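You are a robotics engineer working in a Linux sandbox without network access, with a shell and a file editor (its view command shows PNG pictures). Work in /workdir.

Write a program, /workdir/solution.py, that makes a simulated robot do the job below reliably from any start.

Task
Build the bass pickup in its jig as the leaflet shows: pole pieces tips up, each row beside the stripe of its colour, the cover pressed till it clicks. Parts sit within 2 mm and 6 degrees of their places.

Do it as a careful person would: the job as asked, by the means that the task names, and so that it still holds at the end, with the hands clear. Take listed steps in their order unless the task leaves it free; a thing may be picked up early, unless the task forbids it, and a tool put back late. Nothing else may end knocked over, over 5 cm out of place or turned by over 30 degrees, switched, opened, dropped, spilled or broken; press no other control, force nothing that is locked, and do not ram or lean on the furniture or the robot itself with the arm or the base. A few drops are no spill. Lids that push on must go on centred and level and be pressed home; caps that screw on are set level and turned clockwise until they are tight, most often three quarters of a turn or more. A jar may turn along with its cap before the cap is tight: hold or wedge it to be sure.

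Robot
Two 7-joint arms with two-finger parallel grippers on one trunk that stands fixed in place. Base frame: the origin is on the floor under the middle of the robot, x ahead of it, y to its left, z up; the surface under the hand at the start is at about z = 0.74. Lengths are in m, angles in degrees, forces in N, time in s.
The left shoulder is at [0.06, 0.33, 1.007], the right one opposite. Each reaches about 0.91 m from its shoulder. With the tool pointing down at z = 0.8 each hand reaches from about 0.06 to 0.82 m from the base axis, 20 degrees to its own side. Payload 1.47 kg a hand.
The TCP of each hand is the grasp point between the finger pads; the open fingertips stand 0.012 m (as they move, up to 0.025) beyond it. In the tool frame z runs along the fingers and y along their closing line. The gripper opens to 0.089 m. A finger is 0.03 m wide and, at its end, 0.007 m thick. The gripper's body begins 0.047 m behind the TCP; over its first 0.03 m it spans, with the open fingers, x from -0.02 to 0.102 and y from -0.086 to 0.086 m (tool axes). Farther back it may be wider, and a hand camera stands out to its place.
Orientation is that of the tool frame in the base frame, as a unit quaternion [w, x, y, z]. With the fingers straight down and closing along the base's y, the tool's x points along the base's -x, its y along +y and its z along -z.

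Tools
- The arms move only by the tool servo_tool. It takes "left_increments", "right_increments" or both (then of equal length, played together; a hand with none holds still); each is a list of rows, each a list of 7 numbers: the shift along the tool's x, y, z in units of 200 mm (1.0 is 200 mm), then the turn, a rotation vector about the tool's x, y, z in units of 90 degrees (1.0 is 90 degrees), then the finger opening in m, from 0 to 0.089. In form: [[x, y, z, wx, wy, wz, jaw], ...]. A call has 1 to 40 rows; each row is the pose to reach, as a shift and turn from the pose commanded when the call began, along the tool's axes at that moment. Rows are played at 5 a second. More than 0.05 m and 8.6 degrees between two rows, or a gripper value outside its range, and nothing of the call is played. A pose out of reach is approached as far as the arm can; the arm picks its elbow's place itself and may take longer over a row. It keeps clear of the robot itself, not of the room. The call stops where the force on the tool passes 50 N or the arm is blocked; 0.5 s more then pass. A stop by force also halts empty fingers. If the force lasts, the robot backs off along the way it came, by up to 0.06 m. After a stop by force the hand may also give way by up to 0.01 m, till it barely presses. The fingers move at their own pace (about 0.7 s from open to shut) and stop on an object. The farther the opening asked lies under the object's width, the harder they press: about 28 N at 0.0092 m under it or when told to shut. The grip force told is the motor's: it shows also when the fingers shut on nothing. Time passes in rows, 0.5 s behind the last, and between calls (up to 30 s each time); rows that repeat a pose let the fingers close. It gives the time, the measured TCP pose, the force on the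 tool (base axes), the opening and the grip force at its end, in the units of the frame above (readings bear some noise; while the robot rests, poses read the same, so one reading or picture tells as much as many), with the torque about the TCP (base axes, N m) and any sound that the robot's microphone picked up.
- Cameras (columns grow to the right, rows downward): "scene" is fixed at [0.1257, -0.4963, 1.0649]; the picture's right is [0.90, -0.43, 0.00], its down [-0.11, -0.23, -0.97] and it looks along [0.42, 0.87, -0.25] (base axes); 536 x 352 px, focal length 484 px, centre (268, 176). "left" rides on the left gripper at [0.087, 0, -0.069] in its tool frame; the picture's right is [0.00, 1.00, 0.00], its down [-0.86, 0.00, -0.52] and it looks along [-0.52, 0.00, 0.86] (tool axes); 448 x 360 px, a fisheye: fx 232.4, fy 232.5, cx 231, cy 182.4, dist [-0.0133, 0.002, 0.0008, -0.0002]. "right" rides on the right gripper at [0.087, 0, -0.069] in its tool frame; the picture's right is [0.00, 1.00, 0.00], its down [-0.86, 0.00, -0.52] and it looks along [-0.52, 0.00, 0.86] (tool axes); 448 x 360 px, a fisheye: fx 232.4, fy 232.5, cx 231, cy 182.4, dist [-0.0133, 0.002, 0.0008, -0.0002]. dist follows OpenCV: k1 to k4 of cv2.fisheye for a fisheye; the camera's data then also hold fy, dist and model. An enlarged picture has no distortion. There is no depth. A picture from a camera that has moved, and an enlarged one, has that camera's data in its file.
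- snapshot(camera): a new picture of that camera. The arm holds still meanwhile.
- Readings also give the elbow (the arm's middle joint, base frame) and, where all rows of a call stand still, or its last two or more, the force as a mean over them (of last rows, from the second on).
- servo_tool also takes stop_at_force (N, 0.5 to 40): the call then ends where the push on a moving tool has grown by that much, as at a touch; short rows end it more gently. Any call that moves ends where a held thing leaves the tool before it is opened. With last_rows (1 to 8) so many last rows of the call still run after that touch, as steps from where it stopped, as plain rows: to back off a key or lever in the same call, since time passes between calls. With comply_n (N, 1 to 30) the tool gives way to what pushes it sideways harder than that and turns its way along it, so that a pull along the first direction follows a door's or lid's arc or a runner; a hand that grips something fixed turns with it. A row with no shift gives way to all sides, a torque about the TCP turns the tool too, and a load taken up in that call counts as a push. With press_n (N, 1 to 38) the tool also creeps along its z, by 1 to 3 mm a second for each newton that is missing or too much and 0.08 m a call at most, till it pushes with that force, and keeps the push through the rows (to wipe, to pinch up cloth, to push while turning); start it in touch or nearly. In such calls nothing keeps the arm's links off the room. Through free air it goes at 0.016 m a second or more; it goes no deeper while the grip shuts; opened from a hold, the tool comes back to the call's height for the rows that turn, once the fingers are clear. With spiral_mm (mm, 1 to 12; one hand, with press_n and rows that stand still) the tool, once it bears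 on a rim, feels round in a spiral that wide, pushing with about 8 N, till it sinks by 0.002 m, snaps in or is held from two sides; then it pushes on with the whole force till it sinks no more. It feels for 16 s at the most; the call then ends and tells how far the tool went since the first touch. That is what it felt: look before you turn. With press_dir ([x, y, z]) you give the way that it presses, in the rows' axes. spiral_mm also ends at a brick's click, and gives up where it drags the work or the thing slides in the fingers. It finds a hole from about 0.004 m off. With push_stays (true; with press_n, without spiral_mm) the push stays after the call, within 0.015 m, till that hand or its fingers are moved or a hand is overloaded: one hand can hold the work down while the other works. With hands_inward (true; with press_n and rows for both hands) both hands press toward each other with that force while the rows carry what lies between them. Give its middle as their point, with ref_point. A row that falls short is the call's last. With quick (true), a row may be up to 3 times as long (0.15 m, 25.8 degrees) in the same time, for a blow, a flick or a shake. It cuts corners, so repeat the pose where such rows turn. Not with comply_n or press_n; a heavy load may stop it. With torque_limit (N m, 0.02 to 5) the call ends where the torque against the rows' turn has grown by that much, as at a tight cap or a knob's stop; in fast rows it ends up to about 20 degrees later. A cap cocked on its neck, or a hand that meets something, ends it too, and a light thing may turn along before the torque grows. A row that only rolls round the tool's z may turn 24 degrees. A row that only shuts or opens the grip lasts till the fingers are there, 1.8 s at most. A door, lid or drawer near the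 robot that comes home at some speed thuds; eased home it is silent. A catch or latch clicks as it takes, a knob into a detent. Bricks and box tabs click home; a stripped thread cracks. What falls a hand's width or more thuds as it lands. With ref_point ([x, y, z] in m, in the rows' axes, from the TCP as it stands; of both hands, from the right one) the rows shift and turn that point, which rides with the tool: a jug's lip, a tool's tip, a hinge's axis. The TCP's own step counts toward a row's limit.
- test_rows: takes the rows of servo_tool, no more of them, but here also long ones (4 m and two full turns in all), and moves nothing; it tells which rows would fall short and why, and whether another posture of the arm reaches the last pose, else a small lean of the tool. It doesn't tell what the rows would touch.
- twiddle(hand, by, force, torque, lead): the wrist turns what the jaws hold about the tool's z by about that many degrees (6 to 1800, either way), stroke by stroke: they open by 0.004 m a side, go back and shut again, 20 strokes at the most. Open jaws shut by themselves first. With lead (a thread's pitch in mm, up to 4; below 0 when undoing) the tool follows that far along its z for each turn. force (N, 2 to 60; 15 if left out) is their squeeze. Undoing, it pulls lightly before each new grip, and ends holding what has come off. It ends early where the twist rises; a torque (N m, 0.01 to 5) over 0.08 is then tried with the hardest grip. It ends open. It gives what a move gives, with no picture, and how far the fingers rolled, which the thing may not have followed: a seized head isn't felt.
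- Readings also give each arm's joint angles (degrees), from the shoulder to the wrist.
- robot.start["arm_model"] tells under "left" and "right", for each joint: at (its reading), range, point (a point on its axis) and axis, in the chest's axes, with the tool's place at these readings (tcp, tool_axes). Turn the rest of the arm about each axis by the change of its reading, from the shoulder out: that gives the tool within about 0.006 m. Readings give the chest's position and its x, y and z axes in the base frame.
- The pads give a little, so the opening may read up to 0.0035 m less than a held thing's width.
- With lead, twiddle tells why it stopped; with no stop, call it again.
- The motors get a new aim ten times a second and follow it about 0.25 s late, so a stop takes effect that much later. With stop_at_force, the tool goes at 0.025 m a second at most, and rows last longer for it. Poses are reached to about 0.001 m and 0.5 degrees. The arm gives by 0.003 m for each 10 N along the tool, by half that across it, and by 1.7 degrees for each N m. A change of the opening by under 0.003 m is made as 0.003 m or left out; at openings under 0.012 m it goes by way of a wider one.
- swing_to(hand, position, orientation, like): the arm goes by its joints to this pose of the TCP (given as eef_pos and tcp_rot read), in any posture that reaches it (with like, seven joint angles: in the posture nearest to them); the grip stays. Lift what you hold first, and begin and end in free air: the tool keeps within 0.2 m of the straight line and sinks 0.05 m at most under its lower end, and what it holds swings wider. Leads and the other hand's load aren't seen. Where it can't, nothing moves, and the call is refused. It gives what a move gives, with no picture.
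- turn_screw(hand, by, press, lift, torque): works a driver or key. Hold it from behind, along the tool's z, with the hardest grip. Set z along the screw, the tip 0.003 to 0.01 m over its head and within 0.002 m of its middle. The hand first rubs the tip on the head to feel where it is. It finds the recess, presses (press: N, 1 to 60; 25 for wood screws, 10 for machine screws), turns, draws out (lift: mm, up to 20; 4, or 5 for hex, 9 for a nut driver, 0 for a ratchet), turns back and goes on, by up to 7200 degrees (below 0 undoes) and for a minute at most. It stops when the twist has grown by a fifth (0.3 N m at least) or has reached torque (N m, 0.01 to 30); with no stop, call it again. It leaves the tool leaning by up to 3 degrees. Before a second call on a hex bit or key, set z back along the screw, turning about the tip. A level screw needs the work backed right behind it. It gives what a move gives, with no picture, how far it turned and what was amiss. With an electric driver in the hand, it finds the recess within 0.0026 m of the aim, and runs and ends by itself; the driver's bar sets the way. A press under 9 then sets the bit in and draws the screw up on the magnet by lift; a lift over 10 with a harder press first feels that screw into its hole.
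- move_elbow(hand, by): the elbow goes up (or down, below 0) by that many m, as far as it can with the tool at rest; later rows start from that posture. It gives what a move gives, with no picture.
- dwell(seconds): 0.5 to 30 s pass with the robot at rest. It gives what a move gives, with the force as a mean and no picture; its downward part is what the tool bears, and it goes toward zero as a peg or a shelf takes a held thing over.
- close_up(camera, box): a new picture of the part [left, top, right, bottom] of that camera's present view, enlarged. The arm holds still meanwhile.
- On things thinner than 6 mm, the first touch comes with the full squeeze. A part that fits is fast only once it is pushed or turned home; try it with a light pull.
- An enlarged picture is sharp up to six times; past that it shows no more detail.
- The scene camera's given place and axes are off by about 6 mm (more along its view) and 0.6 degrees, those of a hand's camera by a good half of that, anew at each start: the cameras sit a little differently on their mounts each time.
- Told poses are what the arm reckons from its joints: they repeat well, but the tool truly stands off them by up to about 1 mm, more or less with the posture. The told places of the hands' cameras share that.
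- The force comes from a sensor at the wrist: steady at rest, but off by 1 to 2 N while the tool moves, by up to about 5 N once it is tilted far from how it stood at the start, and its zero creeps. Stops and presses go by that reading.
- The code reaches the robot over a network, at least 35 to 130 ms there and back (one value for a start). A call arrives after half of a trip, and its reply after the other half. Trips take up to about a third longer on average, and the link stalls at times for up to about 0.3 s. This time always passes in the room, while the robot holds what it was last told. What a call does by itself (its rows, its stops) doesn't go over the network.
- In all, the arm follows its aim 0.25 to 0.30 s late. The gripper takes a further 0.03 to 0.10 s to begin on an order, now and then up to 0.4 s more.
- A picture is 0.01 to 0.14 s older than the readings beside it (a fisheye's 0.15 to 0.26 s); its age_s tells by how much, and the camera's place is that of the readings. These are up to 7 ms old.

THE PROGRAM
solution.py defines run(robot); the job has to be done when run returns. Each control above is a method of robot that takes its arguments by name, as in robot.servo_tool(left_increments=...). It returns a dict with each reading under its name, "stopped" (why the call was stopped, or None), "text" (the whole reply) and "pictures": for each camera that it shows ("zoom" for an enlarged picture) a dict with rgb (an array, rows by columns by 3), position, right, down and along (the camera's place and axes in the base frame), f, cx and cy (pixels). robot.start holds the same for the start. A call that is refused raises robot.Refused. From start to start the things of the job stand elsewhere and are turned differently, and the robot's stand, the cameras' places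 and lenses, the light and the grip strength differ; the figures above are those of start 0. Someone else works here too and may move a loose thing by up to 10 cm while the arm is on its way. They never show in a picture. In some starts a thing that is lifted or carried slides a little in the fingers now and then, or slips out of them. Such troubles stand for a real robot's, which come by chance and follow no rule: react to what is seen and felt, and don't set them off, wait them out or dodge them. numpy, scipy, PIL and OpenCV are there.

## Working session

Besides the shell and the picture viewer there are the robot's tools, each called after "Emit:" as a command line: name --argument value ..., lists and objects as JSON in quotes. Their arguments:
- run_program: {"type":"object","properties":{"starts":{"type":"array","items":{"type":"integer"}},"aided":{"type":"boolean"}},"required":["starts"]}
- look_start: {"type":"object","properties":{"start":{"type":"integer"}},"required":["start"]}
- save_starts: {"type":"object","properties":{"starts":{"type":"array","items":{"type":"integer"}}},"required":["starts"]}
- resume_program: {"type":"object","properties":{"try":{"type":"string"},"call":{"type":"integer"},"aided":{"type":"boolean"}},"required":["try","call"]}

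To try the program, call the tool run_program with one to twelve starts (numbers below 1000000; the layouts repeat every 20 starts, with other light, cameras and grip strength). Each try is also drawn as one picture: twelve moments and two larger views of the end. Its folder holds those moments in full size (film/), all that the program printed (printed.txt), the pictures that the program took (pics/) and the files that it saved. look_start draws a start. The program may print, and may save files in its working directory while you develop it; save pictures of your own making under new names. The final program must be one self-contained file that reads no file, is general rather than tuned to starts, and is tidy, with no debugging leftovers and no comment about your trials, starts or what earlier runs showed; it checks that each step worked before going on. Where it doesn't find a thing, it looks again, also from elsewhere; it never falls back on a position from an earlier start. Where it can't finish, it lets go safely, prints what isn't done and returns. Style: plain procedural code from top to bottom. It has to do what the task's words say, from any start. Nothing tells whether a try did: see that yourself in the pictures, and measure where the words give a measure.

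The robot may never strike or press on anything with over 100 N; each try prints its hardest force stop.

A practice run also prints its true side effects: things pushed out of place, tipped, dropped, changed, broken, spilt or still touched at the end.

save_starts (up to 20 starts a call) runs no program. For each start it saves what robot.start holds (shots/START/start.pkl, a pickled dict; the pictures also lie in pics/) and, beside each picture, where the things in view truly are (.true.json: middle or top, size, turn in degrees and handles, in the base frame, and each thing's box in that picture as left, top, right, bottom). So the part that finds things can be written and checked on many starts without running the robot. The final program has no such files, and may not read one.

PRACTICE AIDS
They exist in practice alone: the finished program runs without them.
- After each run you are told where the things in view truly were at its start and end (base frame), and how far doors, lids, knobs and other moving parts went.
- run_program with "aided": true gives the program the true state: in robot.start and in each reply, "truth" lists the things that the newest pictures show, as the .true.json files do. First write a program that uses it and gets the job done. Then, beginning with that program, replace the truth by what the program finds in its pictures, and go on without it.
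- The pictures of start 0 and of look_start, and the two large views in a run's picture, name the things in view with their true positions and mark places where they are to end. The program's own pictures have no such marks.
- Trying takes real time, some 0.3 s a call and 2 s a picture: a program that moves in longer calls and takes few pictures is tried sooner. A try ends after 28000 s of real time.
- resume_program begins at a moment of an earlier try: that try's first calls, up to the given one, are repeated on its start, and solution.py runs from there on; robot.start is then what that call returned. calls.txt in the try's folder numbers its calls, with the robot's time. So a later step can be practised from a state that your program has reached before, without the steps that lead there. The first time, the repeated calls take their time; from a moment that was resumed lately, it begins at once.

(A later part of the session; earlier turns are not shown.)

```bash
cd /workdir && python dg.py 035 130 | grep -v ' down \| held \|second look\|inspect\|first look' | sed 's/ v[0-9]* c/ c/' | head -120
```

```text
== 035_start2
  [67s c57] DROP plate put_in 0.68 [-0.291 0.1 49.2]
  [110s c88] hunt fit [546.2 168.4 765.3] tilt 0 yaw -111 TRUE err [ 0.2 0.4 -2.7] tilt 0 yaw -112.0
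  [123s c98] DROP plate put_in 0.64 [ 0.1 -0.0 50.3]
  [186s c150] hunt fit [348.2 308. 752. ] tilt 30 yaw 63 TRUE err [-2.8 0. 5. ] tilt 0 yaw -118.0
  [204s c161] set aside coil [0.628 0.22 0.740] pitch 0 False dz -0.431 [31.0, 39.2, -22.1, 99.7, 19.8, 45.1, -81.8]
  [223s c178] DROP coil put_in 0.37 [ 0.2 -10.8 82.0]
  [253s c204] DROP coil travel 0.91 [-12.9 0.6 91.8]
  [297s c235] hunt fit [519.8 194. 784.9] tilt 0 yaw 162 TRUE err [-0.2 0. 0.9] tilt 0 yaw -19.0
  [309s c244] DROP coil travel 0.53 [-16.3 -12.1 103.7]
  [353s c275] hunt fit [457.2 177.8 756.1] tilt 14 yaw 146 TRUE err [ 0.2 -0.2 1.1] tilt 12 yaw -35.0
  [372s c286] set aside coil [0.628 0.22 0.740] pitch -10 True dz -0.368 [34.4, 41.7, -23.4, 95.3, 8.4, 49.9, -70.5]
  [390s c305] DROP coil put_in 0.71 [ 0.0 12.7 57.3]
  [424s c332] DROP cover put_in 0.3 [ 0.1 0.709 85.2]
  [447s c348] cover felt 0.7
  [449s c351] DONE
  [452s c352] real 514 views 71
== 035_start7
  [67s c57] DROP plate put_in 0.05 [ 1.0 0.0 66.9]
  [93s c81] DROP coil take 0.1 [102.4 113.3 24.5]
  [134s c112] hunt fit [640.6 66.2 748.7] tilt 0 yaw -98 TRUE err [-0.4 -0.8 1.7] tilt 0 yaw -98.0
  [147s c122] DROP coil put_in 0.17 [-10.7 -11.2 87.9]
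  [177s c148] DROP coil travel 0.64 [-11.1 -53.5 90.2]
  [221s c179] hunt fit [445.4 174.3 748.6] tilt 0 yaw -103 TRUE err [-0.6 -0.7 1.6] tilt 0 yaw -102.0
  [233s c188] DROP coil travel 0.79 [-8.091 -5.753 89.9]
  [276s c219] hunt fit [417.8 197. 754.9] tilt 21 yaw -91 TRUE err [ 0.8 -1. 7.9] tilt 0 yaw -91.0
  [292s c230] set aside coil [0.436 0.188 0.740] pitch 0 True dz 3.540 [77.5, 17.5, -53.9, 141.8, 28.1, 30.9, -90.3]
  [311s c247] DROP coil put_in 0.35 [ 0.252 12.4 82.8]
  [336s c266] hunt coil 4 [610.2 173.3 760.3] tilt 33 yaw 84 TRUE err [ 0.2 -0.7 9.3] tilt 90 yaw -95.0 merit 0.23
  [370s c294] hunt coil 4 [609.5 173.8 759.9] tilt 18 yaw 85 TRUE err [-0.5 -0.2 8.9] tilt 90 yaw -95.0 merit 0.22
  [389s c306] hunt coil 4 [521.3 175.4 787.7] tilt 102 yaw 148 TRUE err [ 4.3 5.4 17.7] tilt 0 yaw -90.0 merit 0.05
  [408s c318] hunt coil 4 [588.3 134.1 793.8] tilt 77 yaw -176 TRUE err [-21.7 -39.9 42.8] tilt 90 yaw -95.0 merit 0.05
  [428s c330] hunt coil 4 [487.7 122.5 788.8] tilt 60 yaw -164 TRUE err [-29.3 -47.5 18.8] tilt 0 yaw -90.0 merit 0.02
  [452s c343] hunt coil 4 [534.1 262. 799.8] tilt 70 yaw 103 TRUE err [17.1 92. 29.8] tilt 0 yaw -90.0 merit 0.0
  [475s c358] hunt coil 4 [502.3 276.8 784.6] tilt 51 yaw -56 TRUE err [-14.7 106.8 14.6] tilt 0 yaw -90.0 merit 0.01
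  [493s c370] hunt coil 4 [ 574.6 -326.3 791.9] tilt 76 yaw -115 TRUE err [ 57.6 -496.3 21.9] tilt 0 yaw -90.0 merit 0.02
  [508s c379] REFUSED swing_to {'position': ([ 0.305, -0.241, 0.891]), 'like': ([ 86.184, 35.886, -26.2 , 83.268, 16.635, 64.704
  [510s c380] REFUSED swing_to {'position': ([ 0.305, -0.241, 0.891]), 'like': ([ 86.184, 35.886, -26.2 , 83.268, 16.635, 64.704
  [512s c381] REFUSED swing_to {'position': ([ 0.305, -0.241, 0.891]), 'like': ([ 86.184, 35.886, -26.2 , 83.268, 16.635, 64.704
  [514s c382] REFUSED swing_to {'position': ([ 0.305, -0.241, 0.891]), 'like': ([ 86.184, 35.886, -26.2 , 83.268, 16.635, 64.704
  [516s c384] REFUSED swing_to {'position': ([ 0.305, -0.241, 0.891]), 'like': ([ 86.184, 35.886, -26.2 , 83.268, 16.635, 64.704
  [516s c384] NO ROUTE [ 0.304 -0.240 0.890 270. 0. ]
  [516s c384] hunt coil 3 [452.6 -74. 795.7] tilt 51 yaw -175 TRUE err [ -64.4 -244. 25.7] tilt 0 yaw -90.0 merit 0.04
  [551s c416] Not done: second coil, red pole 1, red pole 2, red pole 3, red pole 4, blue pole 1, blue pole 2, blue pole 3, blu
  [556s c417] real 611 views 113
== 035_start9
  [76s c57] DROP plate put_in 0.9 [-0.0 0.0 43.0]
  [112s c83] DROP coil travel 0.62 [-28.2 -78.3 89.5]
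  [159s c114] hunt fit [433.5 206. 748. ] tilt 0 yaw 99 TRUE err [-0.5 1. 1. ] tilt 0 yaw -81.0
  [173s c124] DROP coil put_in 0.42 [ -0.2 -10.9 80.4]
  [211s c153] set aside coil [0.484 0.316 0.740] pitch -12 True dz -0.437 [42.1, 24.5, -37.6, 125.0, 12.9, 46.7, -36.1]
  [232s c170] DROP coil put_in 0.13 [ 0.3 12.1 88.4]
  [266s c197] DROP cover put_in 0.54 [ 0.0 0.0 77.6]
  [288s c213] cover felt 0.6
  [291s c216] DONE
  [294s c217] real 345 views 42
== 035_start11
  [68s c57] DROP plate put_in 0.64 [-0.1 0.0 50.5]
  [97s c83] DROP coil travel 0.72 [-52.6 -19.0 90.9]
  [141s c114] hunt fit [471.9 263.2 752.4] tilt 11 yaw -179 TRUE err [-0.1 1.2 5.4] tilt 180 yaw -180.0
  [162s c126] set aside coil [0.404 0.172 0.740] pitch 0 True dz 2.332 [92.0, 15.6, -66.2, 148.0, 30.0, 29.0, -94.8]
  [176s c141] DROP coil travel 0.79 [ -7.9 -34.2 91.4]
  [203s c160] hunt coil 4 [423.8 193.2 757.6] tilt 10 yaw 60 TRUE err [-1.2 1.2 6.6] tilt 90 yaw 62.0 merit 0.22
  [220s c173] DROP coil travel 0.42 [-128.9 -108.9 88.1]
  [262s c201] hunt fit [428.2 319.3 748.4] tilt 0 yaw 127 TRUE err [-0.8 0.3 1.4] tilt 0 yaw -53.0
  [323s c253] hunt coil 4 [426.8 195.2 758.8] tilt 23 yaw 71 TRUE err [1.8 3.2 7.8] tilt 90 yaw 62.0 merit 0.22
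  [342s c265] hunt coil 4 [426.1 192.6 753.1] tilt 82 yaw -117 TRUE err [1.1 0.6 2.1] tilt 90 yaw 62.0 merit 0.26
  [360s c277] hunt coil 4 [504.8 139.3 797.5] tilt 66 yaw 3 TRUE err [-12.2 -29.7 27.5] tilt 0 yaw -90.0 merit 0.01
  [380s c289] hunt coil 4 [479.7 120.8 803.3] tilt 66 yaw -128 TRUE err [-37.3 -48.2 33.3] tilt 0 yaw -90.0 merit 0.03
  [404s c302] hunt coil 4 [457.6 239.7 803.1] tilt 102 yaw 16 TRUE err [32.6 47.7 52.1] tilt 90 yaw 62.0 merit 0.0
  [429s c317] hunt coil 4 [506.1 277.9 785.5] tilt 50 yaw -52 TRUE err [-10.9 108.9 15.5] tilt 0 yaw -90.0 merit 0.01
  [446s c329] hunt coil 4 [ 576.6 -324.4 787.3] tilt 76 yaw -125 TRUE err [ 59.6 -493.4 17.3] tilt 0 yaw -90.0 merit 0.02
  [461s c338] REFUSED swing_to {'position': ([ 0.305, -0.24 , 0.891]), 'like': ([ 86.279, 35.771, -26.283, 83.495, 16.655, 64.60
  [463s c339] REFUSED swing_to {'position': ([ 0.305, -0.24 , 0.891]), 'like': ([ 86.279, 35.771, -26.283, 83.495, 16.655, 64.60
  [465s c340] REFUSED swing_to {'position': ([ 0.305, -0.24 , 0.891]), 'like': ([ 86.279, 35.771, -26.283, 83.495, 16.655, 64.60
  [467s c341] REFUSED swing_to {'position': ([ 0.305, -0.24 , 0.891]), 'like': ([ 86.279, 35.771, -26.283, 83.495, 16.655, 64.60
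  [469s c343] REFUSED swing_to {'position': ([ 0.305, -0.24 , 0.891]), 'like': ([ 86.279, 35.771, -26.283, 83.495, 16.655, 64.60
  [469s c343] NO ROUTE [ 0.304 -0.24 0.890 270. 0. ]
  [469s c343] hunt coil 3 [ 310.3 -332.3 777.5] tilt 91 yaw -46 TRUE err [-114.7 -524.3 26.5] tilt 90 yaw 62.0 merit 0.01
  [502s c375] Not done: second coil, red pole 1, red pole 2, red pole 3, red pole 4, blue pole 1, blue pole 2, blue pole 3, blu
  [508s c376] real 563 views 104
== 035_start14
  [67s c54] LOST plate 0.042 [0.635 0.435 0.794]
  [104s c85] hunt fit [651.6 434.5 754.5] tilt 0 yaw 87 TRUE err [-0.4 0.5 -2.5] tilt 0 yaw -93.0
  [114s c91] LOST plate 0.041 [0.653 0.434 0.775]
  [151s c121] hunt fit [659.9 434.3 752. ] tilt 21 yaw -92 TRUE err [-1.1 0.3 -3. ] tilt 20 yaw -92.0
  [151s c121] NO GRASP plate [0.660 0.434 0.753]
  [201s c154] hunt fit [659.7 434.4 752.2] tilt 21 yaw 88 TRUE err [-1.3 0.4 -2.8] tilt 20 yaw -92.0
  [201s c154] NO GRASP plate [0.660 0.434 0.753]
  [243s c187] hunt fit [659.8 434.3 752. ] tilt 21 yaw 88 TRUE err [-1.2 0.3 -3. ] tilt 20 yaw -92.0
  [243s c187] NO GRASP plate [0.660 0.434 0.753]
  [285s c220] hunt fit [659.6 434.3 751.9] tilt 21 yaw -92 TRUE err [-1.4 0.3 -3.1] tilt 20 yaw -92.0
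  [285s c220] NO GRASP plate [0.660 0.434 0.753]
  [336s c253] hunt fit [659.8 434.5 752.5] tilt 22 yaw -92 TRUE err [-1.2 0.5 -2.5] tilt 20 yaw -92.0
  [336s c253] NO GRASP plate [0.660 0.434 0.753]
  [386s c286] hunt fit [659.7 434.3 752.1] tilt 21 yaw 88 TRUE err [-1.3 0.3 -2.9] tilt 20 yaw -92.0
  [386s c286] NO GRASP plate [0.660 0.434 0.753]
  [429s c319] hunt fit [659.8 434.2 752.1] tilt 21 yaw -92 TRUE err [-1.2 0.2 -2.9] tilt 20 yaw -92.0
  [429s c319] NO GRASP plate [0.660 0.434 0.753]
  [477s c352] hunt fit [659.8 434.3 752.2] tilt 22 yaw -92 TRUE err [-1.2 0.3 -2.8] tilt 20 yaw -92.0
  [477s c352] NO GRASP plate [0.660 0.434 0.753]
  [527s c385] hunt fit [659.8 434.3 752.2] tilt 21 yaw 88 TRUE err [-1.2 0.3 -2.8] tilt 20 yaw -92.0
  [527s c385] NO GRASP plate [0.660 0.434 0.753]
  [570s c418] hunt fit [659.8 434.3 752.2] tilt 22 yaw 88 TRUE err [-1.2 0.3 -2.8] tilt 20 yaw -92.0
  [570s c418] NO GRASP plate [0.660 0.434 0.753]
  [613s c451] hunt fit [659.7 434.4 752.1] tilt 21 yaw 88 TRUE err [-1.3 0.4 -2.9] tilt 20 yaw -92.0
  [613s c451] NO GRASP plate [0.660 0.434 0.753]
  [657s c484] hunt fit [659.8 434.3 752.1] tilt 21 yaw 88 TRUE err [-1.2 0.3 -2.9] tilt 20 yaw -92.0
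  [657s c484] NO GRASP plate [0.660 0.434 0.753]
  [702s c517] hunt fit [659.8 434.2 751.9] tilt 21 yaw -92 TRUE err [-1.2 0.2 -3.1] tilt 20 yaw -92.0
  [702s c517] NO GRASP plate [0.660 0.434 0.753]
  [753s c550] hunt fit [659.7 434.2 752. ] tilt 21 yaw -92 TRUE err [-1.3 0.2 -3. ] tilt 20 yaw -92.0
  [753s c550] NO GRASP plate [0.660 0.434 0.753]
  [775s c562] real 766 views 138
```

```bash
cd /workdir && ls && wc -l src/*.py && cat build.sh && cat src/p1.py
```

```text
build.sh
cal0.py
colstat.py
dev.py
dg.py
e1.py
ed.py
fk.py
ld.py
lf.sh
lg.sh
lib0.py
meas.py
mont.py
off.py
pics
runs
shots
show.py
solution.py
src
src_bak1
src_bak2
src_bak3
src_bak4
start0
t_70.py
t_all.py
t_coil.py
t_col.py
t_col2.py
t_cov.py
t_drag.py
t_drift.py
t_hunt.py
t_ik.py
t_lay.py
t_ns.py
t_ped.py
t_pole.py
t_pole2.py
t_sur.py
t_x.py
tab.py
tmp
    3 src/d.py
   10 src/d2.py
   98 src/dbg.py
  772 src/p1.py
  332 src/p2.py
  427 src/p3.py
   11 src/t1.py
   29 src/t2.py
   24 src/t3.py
   14 src/t4.py
   18 src/t5.py
   10 src/t6.py
    7 src/t7.py
    1 src/v.py
 1756 total
#!/bin/bash
# build.sh [final]
cd /workdir
if [ "$1" = final ]; then cat src/p1.py src/p2.py src/p3.py | grep -v '^ *dbg(' > solution.py
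else (cat src/p1.py src/p2.py src/p3.py $1; cat src/dbg.py) > solution.py; fi
python -c "import ast;ast.parse(open('solution.py').read())"
"""Build the bass pickup in its jig: base plate, two coils, red poles, blue poles, cover.

Lengths are in metres and angles in degrees. A stance of a hand is
(x, y, z, yaw, pitch); a frame is a 4 x 4 matrix; a part's frame lies in the
middle of its top face, with x along its length.
"""
from itertools import product

import cv2
import numpy as np
from scipy.ndimage import gaussian_filter1d, map_coordinates
from scipy.optimize import least_squares
from scipy.spatial import KDTree
from scipy.spatial.transform import Rotation

# Sizes of the parts: length, width, height.
SIZE = {
    "plate": (0.094, 0.052, 0.003),
    "coil": (0.088, 0.0226, 0.014),
    "red": (0.0095, 0.0095, 0.0175),
    "blue": (0.0095, 0.0095, 0.0175),
    "cover": (0.093, 0.0515, 0.016),
}
POLES = ("red", "blue")
STEPS = ("base plate", "first coil", "second coil", *(f"{c} pole {n}" for c in POLES for n in range(1, 5)), "cover")
HOLES = (-0.0285, -0.0095, 0.0095, 0.0285)  # along a coil
ROW = {"red": -0.0118, "blue": 0.0118}  # across the jig
CAP, BEVEL = 0.005, 0.0007  # the coloured end of a pole, and the bevel of its edges
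PIN = 0.008  # the pins on the base plate
FLANGE = 0.0013  # the dark top of a coil
BOARD = 0.0124  # the jig's stripes above the table
BED = 0.007  # the jig's bed above its stripes
CORK = 0.012  # the block under the base plate
SOCKET = 0.0055  # the floor of the magnet block's holes above the table
GRIP = {"plate": 0.006, "coil": 0.0045, "red": 0.007, "blue": 0.007, "cover": 0.009}  # fingertips under the top
JIG = [  # its pieces as boxes: the middle of the top, the size, the material
    ((0, 0, -0.0004), (0.156, 0.1, 0.012), "wood"), ((0, 0, BED), (0.094, 0.035, BED), "steel"),
    *(((0, y, 0), (0.11, 0.01, 0.001), colour) for colour, y in (("red", -0.042), ("blue", 0.042))),
    *(((x, 0, BED + 0.002), (0.006, 0.04, 0.009), "steel") for x in (-0.051, 0.051)),
    *(((x, y, BED + 0.002), (0.012, 0.005, 0.009), "steel") for x in (-0.036, 0.036) for y in (-0.0295, 0.0295)),
    *(((x, y, 0.001), (0.007, 0.007, 0.002), "steel") for x in (-0.069, 0.069) for y in (-0.039, 0.039)),
]
LEAFLET = (0.27, 22.0)  # its height, and how far it leans back
PEDALS = 0.08  # the height of the pedals that stand beside the work

SIDE = {"left": 1, "right": -1}  # the left hand does the work: the jig is on its side, and beyond it is a wall
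REST = {"left": (0.36, -0.05, 0.22), "right": (0.3, -0.03, 0.32)}  # from the table under the shoulder
LEFT, UP = np.eye(3)[1:]
MAP_LOW, MAP_SHAPE, CELL = np.array([0.1, -0.5]), (430, 630), 0.002
TABLE_BLUE = np.array([80.0, 96.0, 117.0])
TINT = {"red": np.array([1.0, -1.0, 0.0]), "blue": np.array([-0.5, -0.5, 1.0])}

state = {}


class Failed(Exception):
    """A step could not be done."""


class Dropped(Exception):
    """The part is not between the fingers any more."""


# ---------------------------------------------------------------- geometry

def frame(position=(0, 0, 0), yaw=0.0, pitch=0.0):
    (cy, cp), (sy, sp) = np.cos(np.radians([yaw, pitch])), np.sin(np.radians([yaw, pitch]))
    x, y, z = position
    return np.array([[cy * cp, -sy, cy * sp, x], [sy * cp, cy, sy * sp, y], [-sp, 0, cp, z], [0, 0, 0, 1]])


def nudge(step):
    """The frame of a shift (m) and a turn (rotation vector, rad)."""
    f = np.eye(4)
    f[:3, 3], f[:3, :3] = step[:3], cv2.Rodrigues(np.array(step[3:6], float))[0]
    return f


def apply(f, points):
    return np.asarray(points) @ f[:3, :3].T + f[:3, 3]


def between(a, b):
    """Frame b as seen from frame a."""
    return np.linalg.inv(a) @ b


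def heading(f):
    return float(np.degrees(np.arctan2(f[1, 0], f[0, 0])))


def wrap(angle, period=360.0):
    return (angle + period / 2) % period - period / 2


def is_level(f):
    return f[2, 2] > 0.998


def tool_frame(stance):
    return frame(stance[:3], stance[3]) @ frame(pitch=180 + stance[4])


def fingertip(opening):
    """How far the fingertips stand beyond the TCP: the fingers swing on links."""
    return np.sqrt(0.055 ** 2 - (opening / 2 - 0.00895) ** 2) - 0.03


def gripper_boxes(opening):
    """The hand as boxes (low corner, high corner) in the tool frame; the camera's box is the last."""
    pad, tip, boxes = opening / 2, fingertip(opening), []
    for half, outer, back, front in ((0.016, pad + 0.0073, -0.03, tip), (0.009, pad + 0.015, -0.03, tip - 0.007),
                                     (0.015, pad + 0.024, -0.08, tip - 0.036),
                                     (0.015, 0.058 + 0.35 * opening, -0.09, -0.04)):
        boxes += [((-half, pad, back), (half, outer, front)), ((-half, -outer, back), (half, -pad, front))]
    return np.array(boxes + [((-0.027, -0.052, -0.12), (0.027, 0.052, -0.046)),
                             ((-0.046, -0.054, -0.3), (0.046, 0.054, -0.12)),
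                             ((-0.056, -0.025, -0.125), (-0.027, 0.025, -0.084)),
                             ((0.06, -0.016, -0.13), (0.113, 0.016, -0.066))])


def grid(half_length, half_width, spacing):
    """Points that fill a rectangle."""
    u, v = np.meshgrid(*(np.linspace(-h, h, int(2 * h / spacing) + 2) for h in (half_length, half_width)))
    return np.stack([u.ravel(), v.ravel(), np.zeros(u.size)], axis=1)


def middle_of(kind, f):
    return apply(f, [0, 0, -SIZE[kind][2] / 2])


def corners(kind):
    length, width, height = SIZE[kind]
    return np.array(list(product((-length / 2, length / 2), (-width / 2, width / 2), (-height, 0))))


# ------------------------------------------------------------------ motion

def reading(name):
    return state["reply"][f"{state['hand']}_{name}"]


def tool():
    """The measured frame of the TCP."""
    w, x, y, z = reading("tcp_rot")
    f = frame(reading("eef_pos"))
    f[:3, :3] = Rotation.from_quat([x, y, z, w]).as_matrix()
    return f


def stance_of(f, near_yaw):
    yaw = np.degrees(np.arctan2(-f[0, 1], f[1, 1]))
    ahead = frame(yaw=yaw)[:3, 0]
    pitch = np.degrees(np.arctan2(-f[:3, 2] @ ahead, -f[2, 2]))
    return np.array([*f[:3, 3], near_yaw + wrap(yaw - near_yaw), pitch])


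def bearing(point):
    d = np.asarray(point[:2]) - state["shoulder"][:2]
    return float(np.degrees(np.arctan2(d[1], d[0])))


def wrist_roll(stance):
    """How far the hand is turned against the arm; the two arms mirror each other."""
    return SIDE[state["hand"]] * (stance[3] - bearing(stance))


def yaw_of_roll(point, roll):
    return bearing(point) + SIDE[state["hand"]] * roll


def wrist_yaw(point, yaw):
    """That winding of a yaw which lies in the wrist's range at the point."""
    middle = yaw_of_roll(point, 195)
    return middle + wrap(yaw - middle)


def in_reach(stance):
    """Whether the wrist's middle is near enough to the shoulder, and its roll clear of the stop."""
    axis = tool_frame(stance)[:3, 2]
    d = stance[:3] - 0.247 * axis - state["shoulder"]
    span = np.hypot(d @ axis, np.linalg.norm(d - (d @ axis) * axis) - 0.076)
    return 0.17 < span < 0.625 and 30 < wrist_roll(stance) < 360


def arm_at(angles):
    """The tool's frame at these joint angles, the elbow's lean inward, and the arm's gap to the wall or the table."""
    arm, f, joints, axes = state["arm"], state["chest"], [], []
    for point, axis, turn in zip(arm["point"], arm["axis"], np.radians(angles - arm["at"])):
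        step = nudge([0, 0, 0, *axis * turn])
        step[:3, 3] = point - step[:3, :3] @ point
        f = f @ step
        joints.append(apply(f, point))
        axes.append(f[:3, :3] @ axis)
    elbow, wrist = (joints[k] + 0.06 * axes[k] for k in (3, 5))
    gap = min(state["wall"] - max(elbow[1] + 0.085, wrist[1] + 0.055), joints[5][2] - state["table"] - 0.11)
    return f @ state["flange"], np.degrees(np.arcsin(SIDE[state["hand"]] * axes[3][2])), gap


def posture(stance):
    """Joint angles for the stance, leaning away from the wall as far as needed; None if there are none."""
    goal, turn = tool_frame(stance), SIDE[state["hand"]] * bearing(stance)
    low, high = state["arm"]["range"].T + [[8], [-8]]

    def errors(angles):
        f, lean, gap = arm_at(angles)
        return np.array([*(f - goal)[:3].ravel() * 10, *0.01 * (angles - np.clip(angles, low, high)),
                         0.0002 * (lean - 15), 0.002 * max(lean - 45, 0), max(0.03 - gap, 0)])

    guess = np.array([70 - turn, 25, -70, 120, 10, 50, wrist_roll(stance) - 190])
    angles = least_squares(errors, guess, method="lm", x_scale=10, max_nfev=400).x
    f, _, gap = arm_at(angles)
    within = abs(angles - np.clip(angles, low, high)).max() < 2
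    return angles if within and abs(f - goal).max() < 0.002 and gap > 0.008 else None


def use(hand):
    """From now on the motions are this hand's."""
    arm = {name: np.array(value) for name, value in state["robot"].start["arm_model"][hand].items()}
    state.update(hand=hand, arm=arm, flange=frame(arm["tcp"]), shoulder=apply(state["chest"], arm["point"][0]))
    state["flange"][:3, :3] = arm["tool_axes"].T
    state.update(command=tool(), stance=stance_of(tool(), yaw_of_roll(tool()[:3, 3], 195)), samples=np.ones(3),
                 jaw=min(reading("opening"), 0.089))


def set_up(robot):
    state.clear()
    state.update(robot=robot, reply=robot.start, chest=frame(robot.start["chest position"]), table=0.74,
                 held=None, pad_middle=0.0, clicked=False, swaying=False, correction=np.eye(4),
                 things=[], built=[], leads=[], tried=[], leaflet=None, tall=np.zeros((0, 3)), lens=robot.start["pictures"]["left"],
                 map={name: np.zeros(MAP_SHAPE, bool) for name in ("table", "wood", "white", "beyond")})
    state["chest"][:3, :3] = np.array(robot.start["chest axes"]).T
    use("left")
    state["wall"] = state["shoulder"][1] + 0.16  # till it is seen, it is taken to be close by
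    state["mount"] = between(tool(), told_camera(state["lens"]))


def check_grip():
    if state["held"] and reading("opening") < state["jaw"] + 0.0045:
        dbg('LOST', state['held'][0], reading('opening'), tool()[:3, 3])
        state["held"] = None
        state["leads"].append(tool()[:3, 3])
        raise Dropped("the part has slipped out")


def play(stances, **options):
    """One servo call through the stances. Returns whether it was stopped.

    Each move settles a little off at random, so the commanded pose is tracked
    as a running mean instead of being read from the last reply.
    """
    start, goal = state["command"], tool_frame(stances[-1])
    rows = []
    for stance in stances:
        step = between(start, tool_frame(stance))
        turn = Rotation.from_matrix(step[:3, :3]).as_rotvec(degrees=True)
        shares = [1] if rows else np.linspace(0, 1, int(np.linalg.norm(turn) / 8) + 2)[1:]
        rows += [[float(v) for v in (*share * step[:3, 3] / 0.2, *share * turn / 90, state["jaw"])] for share in shares]
    reply = state["reply"] = state["robot"].servo_tool(**{f"{state['hand']}_increments": rows}, **options)
    now, state["stance"] = tool(), np.array(stances[-1], float)
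    state["clicked"] |= any(word in str(reply.get("heard")) for word in ("snap", "click"))
    state["swaying"] = False
    state["wall"] -= 0.008 * ("blocked" in str(reply["stopped"]))
    if options and reply["stopped"]:
        goal[2, 3] = state["stance"][2] = now[2, 3]
        state["samples"][2] = 1
    miss = now[:3, 3] - goal[:3, 3]
    twist = Rotation.from_matrix(now[:3, :3] @ goal[:3, :3].T).as_rotvec()
    if np.linalg.norm(miss) > 0.003 or np.linalg.norm(twist) > 0.03:
        goal = now
        state.update(stance=stance_of(now, stances[-1][3]), samples=np.ones(3))
    elif not options and np.linalg.norm(goal[:3, 3] - start[:3, 3]) > 0.003:
        state["samples"] = np.minimum(state["samples"] + 1, 8)
        goal[:3, 3] += miss / state["samples"]
        goal[:3, :3] = Rotation.from_rotvec(twist / state["samples"][0]).as_matrix() @ goal[:3, :3]
    state["command"] = goal
    check_grip()
    return bool(reply["stopped"])


def move(*stops, pace=0.035, settle=2, **options):
    """Go through the stops in straight lines. Returns whether the hand arrived."""
    stances, last = [], state["stance"]
    for stop in stops:
        d = np.asarray(stop, float) - last
        count = int(np.ceil(max(np.linalg.norm(d[:3]) / pace, np.hypot(d[3], d[4]) / 7.5, 1e-6)))
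        stances += [last + d * k / count for k in range(1, count + 1)]
        last = stances[-1]
    while stances:
        batch, stances = stances[:18], stances[18:]
        if play(batch + batch[-1:] * (0 if stances else settle), **options):
            return False
    return bool(np.linalg.norm(tool()[:3, 3] - last[:3]) < 0.003)


def at_height(stance, z):
    return np.array([stance[0], stance[1], z, stance[3], stance[4]])


def raised(stance, by):
    return at_height(stance, stance[2] + by)


def set_jaw(opening):
    opening = float(np.clip(opening, 0, 0.089))
    if abs(opening - state["jaw"]) > 0.001:
        state["jaw"] = opening
        play([state["stance"]] * 2)


def feel_down(z, force=4.0):
    """Sink to height z. Returns whether something was touched on the way."""
    return not move(at_height(state["stance"], z), pace=0.004, settle=1, stop_at_force=force)


def extent(f, opening, direction):
    """How far the hand at the frame, with what it holds, reaches in the direction."""
    reach = (gripper_boxes(opening) * (direction @ f[:3, :3])).max(axis=1).sum(axis=1).max() + direction @ f[:3, 3]
    if state["held"]:
        kind, grip = state["held"]
        reach = max(reach, (apply(f @ grip, corners(kind)) @ direction).max())
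    return reach


def clearance(f, opening, points):
    """The least gap between the hand at the frame and the wall or the points; below 0 where they overlap."""
    local, gap = apply(np.linalg.inv(f), points), min(state["wall"] - extent(f, opening, LEFT), 0.05)
    for low, high in gripper_boxes(opening):
        outside = np.maximum(low - local, local - high)
        outside = outside[outside.max(axis=1, initial=-1) < gap]
        gap = (np.linalg.norm(np.maximum(outside, 0), axis=1) + np.minimum(outside.max(axis=1), 0)).min(initial=gap)
    return float(gap)
< truncated lines 400-572 >
...igh + margin) > 1
    if state["leaflet"]:
        face, half = state["leaflet"]
        to_face = np.linalg.inv(face)
        seen &= entry(apply(to_face, view["camera"][:3, 3]), apply(to_face, points), -half, half) > 1
    if view["held"] and behind_held:
        kind, grip = view["held"]
        to_part = np.linalg.inv(grip)
        half = np.array(SIZE[kind]) * (0.5, 0.5, 1) + margin
        seen &= entry(apply(to_part, eye), apply(to_part, local), -half, half * (1, 1, 0) + margin) > 1
    return seen


def plan_view(view, low, high, z, cell):
    """The picture laid out on the level z: points, colours and what is in sight; index [x, y]."""
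    x, y = np.meshgrid(np.arange(low[0], high[0], cell), np.arange(low[1], high[1], cell), indexing="ij")
    points = np.stack([x, y, np.full_like(x, z)], axis=-1)
    pixels = project(view, points.reshape(-1, 3)).reshape(*x.shape, 2).astype(np.float32)
    rgb = cv2.remap(cv2.GaussianBlur(view["rgb"], (0, 0), 0.7), pixels[..., 0], pixels[..., 1], cv2.INTER_LINEAR)
    coarse = points[1::3, 1::3]
    seen = in_sight(view, coarse.reshape(-1, 3), 0.004).reshape(coarse.shape[:2]).astype(np.uint8)
    seen = cv2.erode(cv2.resize(seen, x.shape[::-1], interpolation=cv2.INTER_NEAREST), np.ones((3, 3)))
    return points, rgb, seen > 0


def colours(rgb):
    """Masks of the materials, by hue and lightness as against the table."""
    r, g, b = np.moveaxis(np.log((np.maximum(rgb, 0) + 4) / (TABLE_BLUE + 4)), -1, 0)
    warm, cool = r - g, b - g
    red = (warm > 0.7) & (cool > -0.42) & (r > 0.1)
    brass = (cool + np.interp(warm, (0.26, 0.33, 0.36, 1.36), (0.45, 0.66, 0.66, 1.46)) < 0) & (warm > 0.1) & (g > -0.45)
    wood = (warm > 0.31) & (cool < -0.35) & ~brass & ~red
    grey = (warm > 0.02) & (warm < 0.31) & (cool > -0.45) & (cool < -0.04)
    return {
        "table": (abs(warm) < 0.11) & (abs(cool) < 0.1) & (g > -0.8) & (g < 0.5),
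        "wood": wood & (g > -0.1),
        "white": grey & (g > 0.4),
        "steel": (warm > 0.08) & (warm < 0.45) & (cool > -0.35) & (warm - cool > 0.15) & (g > 0.1),
        "red": red,
        "blue": (cool > 0.05) & (cool - warm > np.interp(g, (-0.2, 0.2, 0.6), (0.35, 0.17, 0.08))),
        "plate": brass,
        "cover": grey & (g > 0.1),
        "coil": (g < 0.18) & (warm - cool > 0.17) & (r < 0.5) & ~red & ~brass & ~(wood & (warm < 0.5) & (g > -0.6)),
    }


def blobs(mask, points, cell):
    """The patches of a mask, each as its mask, middle, length, width and heading."""
    count, labels, stats, _ = cv2.connectedComponentsWithStats(mask.astype(np.uint8))
    for label in range(1, count):
        if stats[label, cv2.CC_STAT_AREA] * cell ** 2 < 2e-5:
            continue
        patch = labels == label
        middle, (length, width), angle = cv2.minAreaRect((points[patch][:, :2] * 1000).astype(np.float32))
        if length < width:
            length, width, angle = width, length, angle + 90
        yield patch, np.array(middle) / 1000, length / 1000 + cell, width / 1000 + cell, angle


# ------------------------------------------------------------ edge fitting

def ring(half_length, half_width, radius, spacing, middle=(0, 0), top=0.0, skirt=0.0, inward=False):
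    """Rows of point, normal and skirt along a rounded rectangle.

    Where the side faces the camera, the edge that shows lies lower by the skirt.
    """
    a, b, rows = half_length - radius, half_width - radius, []
    for quarter, (sx, sy) in enumerate(((1, 1), (-1, 1), (-1, -1), (1, -1))):
        count = int(np.ceil(radius * np.pi / 2 / spacing))
        for angle in (quarter + (np.arange(count) + 0.5) / max(count, 1)) * np.pi / 2:
            c, s = np.cos(angle), np.sin(angle)
            rows.append((sx * a + radius * c, sy * b + radius * s, c, s))
    for side in (-1, 1):
        rows += [(u, side * half_width, 0, side) for u in np.linspace(-a, a, int(2 * a / spacing) + 2)[1:-1]]
        rows += [(side * half_length, v, side, 0) for v in np.linspace(-b, b, int(2 * b / spacing) + 2)[1:-1]]
    sign = -1 if inward else 1
    return np.array([(u + middle[0], v + middle[1], top, sign * c, sign * s, 0, skirt) for u, v, c, s in rows])


def hole(u, v, radius, skirt):
    return ring(radius, radius, radius, 0.0014, (u, v), skirt=skirt, inward=True)


def outlines(kind, is_held=False):
    """The edges of a part in its frame, with the tint (if any) that marks their inner side."""
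    if kind == "jig":
        return [(ring(0.055, 0.005, 0, 0.002, (0, side * 0.042)), TINT[colour])
                for colour, side in (("red", -1), ("blue", 1))]
    if kind == "hole":
        return [(ring(0.0052, 0.0052, 0.0052, 0.0005, skirt=FLANGE, inward=True), None)]
    a, b, height = SIZE[kind][0] / 2, SIZE[kind][1] / 2, SIZE[kind][2]
    if kind in POLES and is_held:
        rims = [ring(a, a, a, 0.0005, top=-depth) for depth in (CAP, height - BEVEL)]
        return [(rims[0][rims[0][:, 3] < -0.5], TINT[kind]), (rims[1][rims[1][:, 3] < -0.5], None),
                (ring(a - BEVEL, a - BEVEL, a - BEVEL, 0.0005), None)]
    if kind in POLES:
        return [(ring(a, a, a, 0.0005, top=-BEVEL, skirt=CAP - BEVEL), TINT[kind])]
    if kind == "plate":
        return [(ring(a, b, 0.0045, 0.0015, top=-0.0003, skirt=height - 0.0006), np.array([0.0, 1.0, -1.0]))]
    if kind == "coil":
        rings = [ring(a, b, b, 0.002, skirt=FLANGE)] + [hole(u, 0, 0.0052, FLANGE) for u in HOLES]
        return [(np.vstack(rings + [hole(u, 0, 0.0024, FLANGE) for u in (-0.019, 0.019)]), None)]
    rings = [ring(a, b, 0.0045, 0.003, top=-0.0003, skirt=height - 0.0003)]
    return [(np.vstack(rings + [hole(u, v, 0.0054, 0) for u in HOLES for v in ROW.values()]), None)]


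def edge_points(view, rows, f, is_held):
    """The visible ones of the edge rows: part-frame points, pixels, pixel normals, pixels a metre."""
    local, normals = rows[:, :3].copy(), rows[:, 3:6] @ f[:3, :3].T
    facing = ((view["camera"][:3, 3] - apply(f, local)) * normals).sum(1) > 0
    local[:, 2] -= rows[:, 6] * facing
    points = apply(f, local)
    pixels = project(view, points)
    tangent = project(view, points + 1e-4 * np.cross(normals, f[:3, 2])) - pixels
    across = tangent[:, ::-1] * (1, -1) / np.linalg.norm(tangent, axis=1, keepdims=True)
    scale = ((project(view, points + 1e-4 * normals) - pixels) * across).sum(1) / 1e-4
    across *= np.sign(scale)[:, None]
    seen = in_sight(view, points, 0.0003 if is_held else 0.0015, not is_held)
    if is_held:  # beyond the fingers the edges are seen too flatly
        seen &= (points - view["tool"][:3, 3]) @ view["tool"][:3, 0] > -0.016
    return local[seen], pixels[seen], across[seen], abs(scale[seen])


def find_edges(view, kind, f, span, is_held=False):
    """Look up to span to both sides of each model edge for the edge in the picture."""
    found, sought = [], 0
    for rows, tint in outlines(kind, is_held):
        local, pixels, across, scale = edge_points(view, rows, f, is_held)
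        if len(local) == 0:
            continue
        sought += len(local)
        half = max(span * np.median(scale), 1.5)
        steps = np.arange(-half - 3, half + 3, 0.33)
        along = across[:, ::-1] * (1, -1)
        profile = 0
        for shift in (-1.5, 0, 1.5):
            at = pixels[:, None] + steps[None, :, None] * across[:, None] + shift * along[:, None]
            profile += np.stack([map_coordinates(view["rgb"][..., k], [at[..., 1], at[..., 0]], order=1,
                                                 mode="nearest") for k in range(3)], axis=-1) / 3
        slope = gaussian_filter1d(profile, 3, axis=1, order=1, mode="nearest") / 0.33
        strength = np.linalg.norm(slope, axis=-1) if tint is None else -slope @ tint
        peak = (strength[:, 1:-1] >= strength[:, :-2]) & (strength[:, 1:-1] > strength[:, 2:])
        merit = strength[:, 1:-1] * peak * (abs(steps[1:-1]) <= half) * (1 - 0.5 * (steps[1:-1] / half) ** 2)
        best, index = merit.argmax(1) + 1, np.arange(len(local))
        before, at_peak, after = (strength[index, best + k] for k in (-1, 0, 1))
        offset = steps[best] + 0.165 * (before - after) / np.minimum(before - 2 * at_peak + after, -1e-6)
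        good = merit.max(1) > 1.5
        found.append(np.hstack([local, pixels + offset[:, None] * across, across, scale[:, None]])[good])
    return (np.vstack(found) if found else np.zeros((0, 8))), sought


def misfit(view, edges, f):
    """How far the model's edges lie outside those found, in metres."""
    return ((project(view, apply(f, edges[:, :3])) - edges[:, 3:5]) * edges[:, 5:7]).sum(1) / edges[:, 7]


def coarse_fit(view, kind, f, reach, turn, axes=(0, 1, 5), is_held=False):
    """Try shifts along two of the part's axes and turns about one, and keep the strongest edges."""
    steps = [np.linspace(-reach, reach, 17)] * 2 + [np.radians(np.linspace(-turn, turn, 9 if turn else 1))]
    steps = np.stack(np.meshgrid(*steps, indexing="ij"), axis=-1).reshape(-1, 3)
    score = np.zeros(len(steps))
    for rows, tint in outlines(kind, is_held):
        local, pixels, across, scale = edge_points(view, rows, f, is_held)
        if len(local) == 0:
            continue
        image = cv2.GaussianBlur(view["rgb"], (0, 0), max(0.8, np.median(scale) * reach / 12))
        slope_y, slope_x = np.gradient(image, axis=(0, 1))
        rates = np.stack([project(view, apply(f @ nudge(1e-4 * np.eye(6)[k]), local)) - pixels
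                          for k in axes]) / 1e-4
        at = np.rint(pixels + np.tensordot(steps, rates, 1)).astype(int)
        u, v = at[..., 0].clip(0, image.shape[1] - 1), at[..., 1].clip(0, image.shape[0] - 1)
        slope = slope_x[v, u] * across[:, :1] + slope_y[v, u] * across[:, 1:]
        strength = np.linalg.norm(slope, axis=-1) if tint is None else np.maximum(-slope @ tint, 0)
        score += np.sqrt(strength).sum(1)
    return f @ nudge(steps[score.argmax()] @ np.eye(6)[list(axes)])


def fit(views, kind, f, rise=1e-5, lean=0.01, is_held=False, spans=(0.0012, 0.0006, 0.0004)):
    """Fit a part's frame to its edges; rise and lean tell how unsure its height and level are.

    Returns the frame and the share of the visible edges that were found in place.
    """
    doubt = np.array([0.005, 0.005, rise, *np.radians([lean, lean, 0.01 if kind in (*POLES, "hole") else 5]), 0.00015])
    step, share = np.zeros(7), 0.0
    for span in spans:
        found = [find_edges(view, kind, f @ nudge(step), span, is_held) for view in views]
        if sum(len(edges) for edges, _ in found) < 15:
            return f, 0.0

        def misfits(s):
            return np.concatenate([misfit(view, edges, f @ nudge(s)) + s[6] for view, (edges, _) in zip(views, found)])

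        for _ in range(5):
            errors = misfits(step)
            rates = np.stack([misfits(step + 1e-5 * unit) - errors for unit in np.eye(7)], axis=1) / 1e-5
            weights = 1 / (1 + (errors / (span / 3)) ** 2) ** 2 / 0.0003 ** 2
            step -= np.linalg.solve(rates.T @ (rates * weights[:, None]) + np.diag(doubt ** -2),
                                    rates.T @ (errors * weights) + step / doubt ** 2)
        near = np.maximum(0.0003, 0.8 / np.concatenate([edges[:, 7] for edges, _ in found]))
        share = (abs(misfits(step)) < near).sum() / sum(sought for _, sought in found)
    return f @ nudge(step), float(share)


# ------------------------------------------------------ the jig and the cameras

def spot_jig(view):
    """A red and a blue stripe side by side: the jig's frame has the blue one at +y."""
    z, cell = state["table"] + BOARD, 0.0015
    points, rgb, seen = plan_view(view, (0.1, -0.5), (0.95, 0.8), z, cell)
    masks = colours(rgb)
    stripes = {colour: [blob[1:] for blob in blobs(masks[colour] & seen, points, cell)
                        if 0.095 < blob[2] < 0.125 and blob[3] < 0.02] for colour in POLES}
    for red, _, _, red_angle in stripes["red"]:
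        for blue, _, _, blue_angle in stripes["blue"]:
            across = np.degrees(np.arctan2(*(blue - red)[::-1]))
            if abs(np.linalg.norm(blue - red) - 0.084) < 0.007 and abs(wrap(red_angle - blue_angle, 180)) < 6 \
                    and abs(wrap(across - 90 - red_angle, 180)) < 10:
                return frame([*(red + blue) / 2, z], across - 90 + wrap(red_angle - across + 90, 180))
    return None


def stance_facing(point, yaw, height, back, pitch=0.0):
    """A stance with the TCP that high over the point and that far from it, away from the camera."""
    position = np.asarray(point) + apply(frame(yaw=yaw), [back, 0, height])
    return np.array([*position, wrist_yaw(position, yaw), pitch])


def find_jig():
    for x, y in ((0.52, 0.22), (0.6, 0.15), (0.42, 0.15), (0.6, 0.33), (0.42, 0.33), (0.52, -0.05)):
        if travel(stance_facing((x - 0.04, y, state["table"]), 90, 0.27, -0.03)):
            jig = spot_jig(look(frame([x, y, state["table"]]), 0.19, 0.17))
            if jig is not None:
                return jig
    raise Failed("the jig was not found")


def calibrate(jig):
    """Find how the camera sits on its mount, and the jig's frame, from views of the stripes."""
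    state["wall"], guesses = max(state["wall"], jig[1, 3] + 0.3), []
    for yaw, height, back, aside in ((270, 0.1, 0.04, 0), (180, 0.12, 0.05, 0), (90, 0.13, 0.02, -0.07),
                                     (90, 0.13, 0.07, 0), (90, 0.11, 0, 0.04), (90, 0.06, 0.03, 0)):
        if not travel(stance_facing(jig[:3, 3] + (aside, 0, 0), yaw, height, back)):
            continue
        view = look(jig, 0.072, 0.062)
        guess, share = fit([view], "jig", coarse_fit(view, "jig", jig, 0.016, 4), rise=0.01, lean=1,
                           spans=(0.007, 0.005, 0.003, 0.0015, 0.0006))
        if share > 0.8:
            guesses.append((view, find_edges(view, "jig", guess, 0.0006)[0], 1 if yaw == 90 else 0.25))
    if len(guesses) < 4:
        raise Failed("the jig's stripes could not be measured")

    def placed(s):
        return jig @ nudge([*s[6:9], 0, 0, s[9]])

    def misfits(s, level):
        errors = [weight * (misfit(dict(view, camera=view["told"] @ nudge(s)), edges, placed(s)) + s[10])
                  for view, edges, weight in guesses]
        felt = [] if level is None else np.full(200, placed(s)[2, 3] - level)
        return np.concatenate(errors + [s[:3] * 0.15, s[3:6] * 0.06, felt]) * 1000

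    s = least_squares(misfits, np.zeros(11), x_scale=0.001, args=(None,)).x
    level = placed(s)[2, 3] + press(placed(s) @ frame([0, 0, BED]), give=0.012)
    dbg('calib z', placed(s)[2, 3] * 1000, 'felt', level * 1000)
    s = least_squares(misfits, s, x_scale=0.001, args=(level,)).x
    if np.median(abs(misfits(s, level))) > 0.4:
        raise Failed("the views of the jig do not agree")
    state.update(correction=nudge(s), jig=placed(s), table=level - BOARD)
    dbg('jig', state['jig'][:3, 3] * 1000, round(heading(state['jig']), 2), 'corr', s[:3] * 1000, np.degrees(s[3:6]), 'med', np.median(abs(misfits(s, level))).round(3), len(guesses))
```

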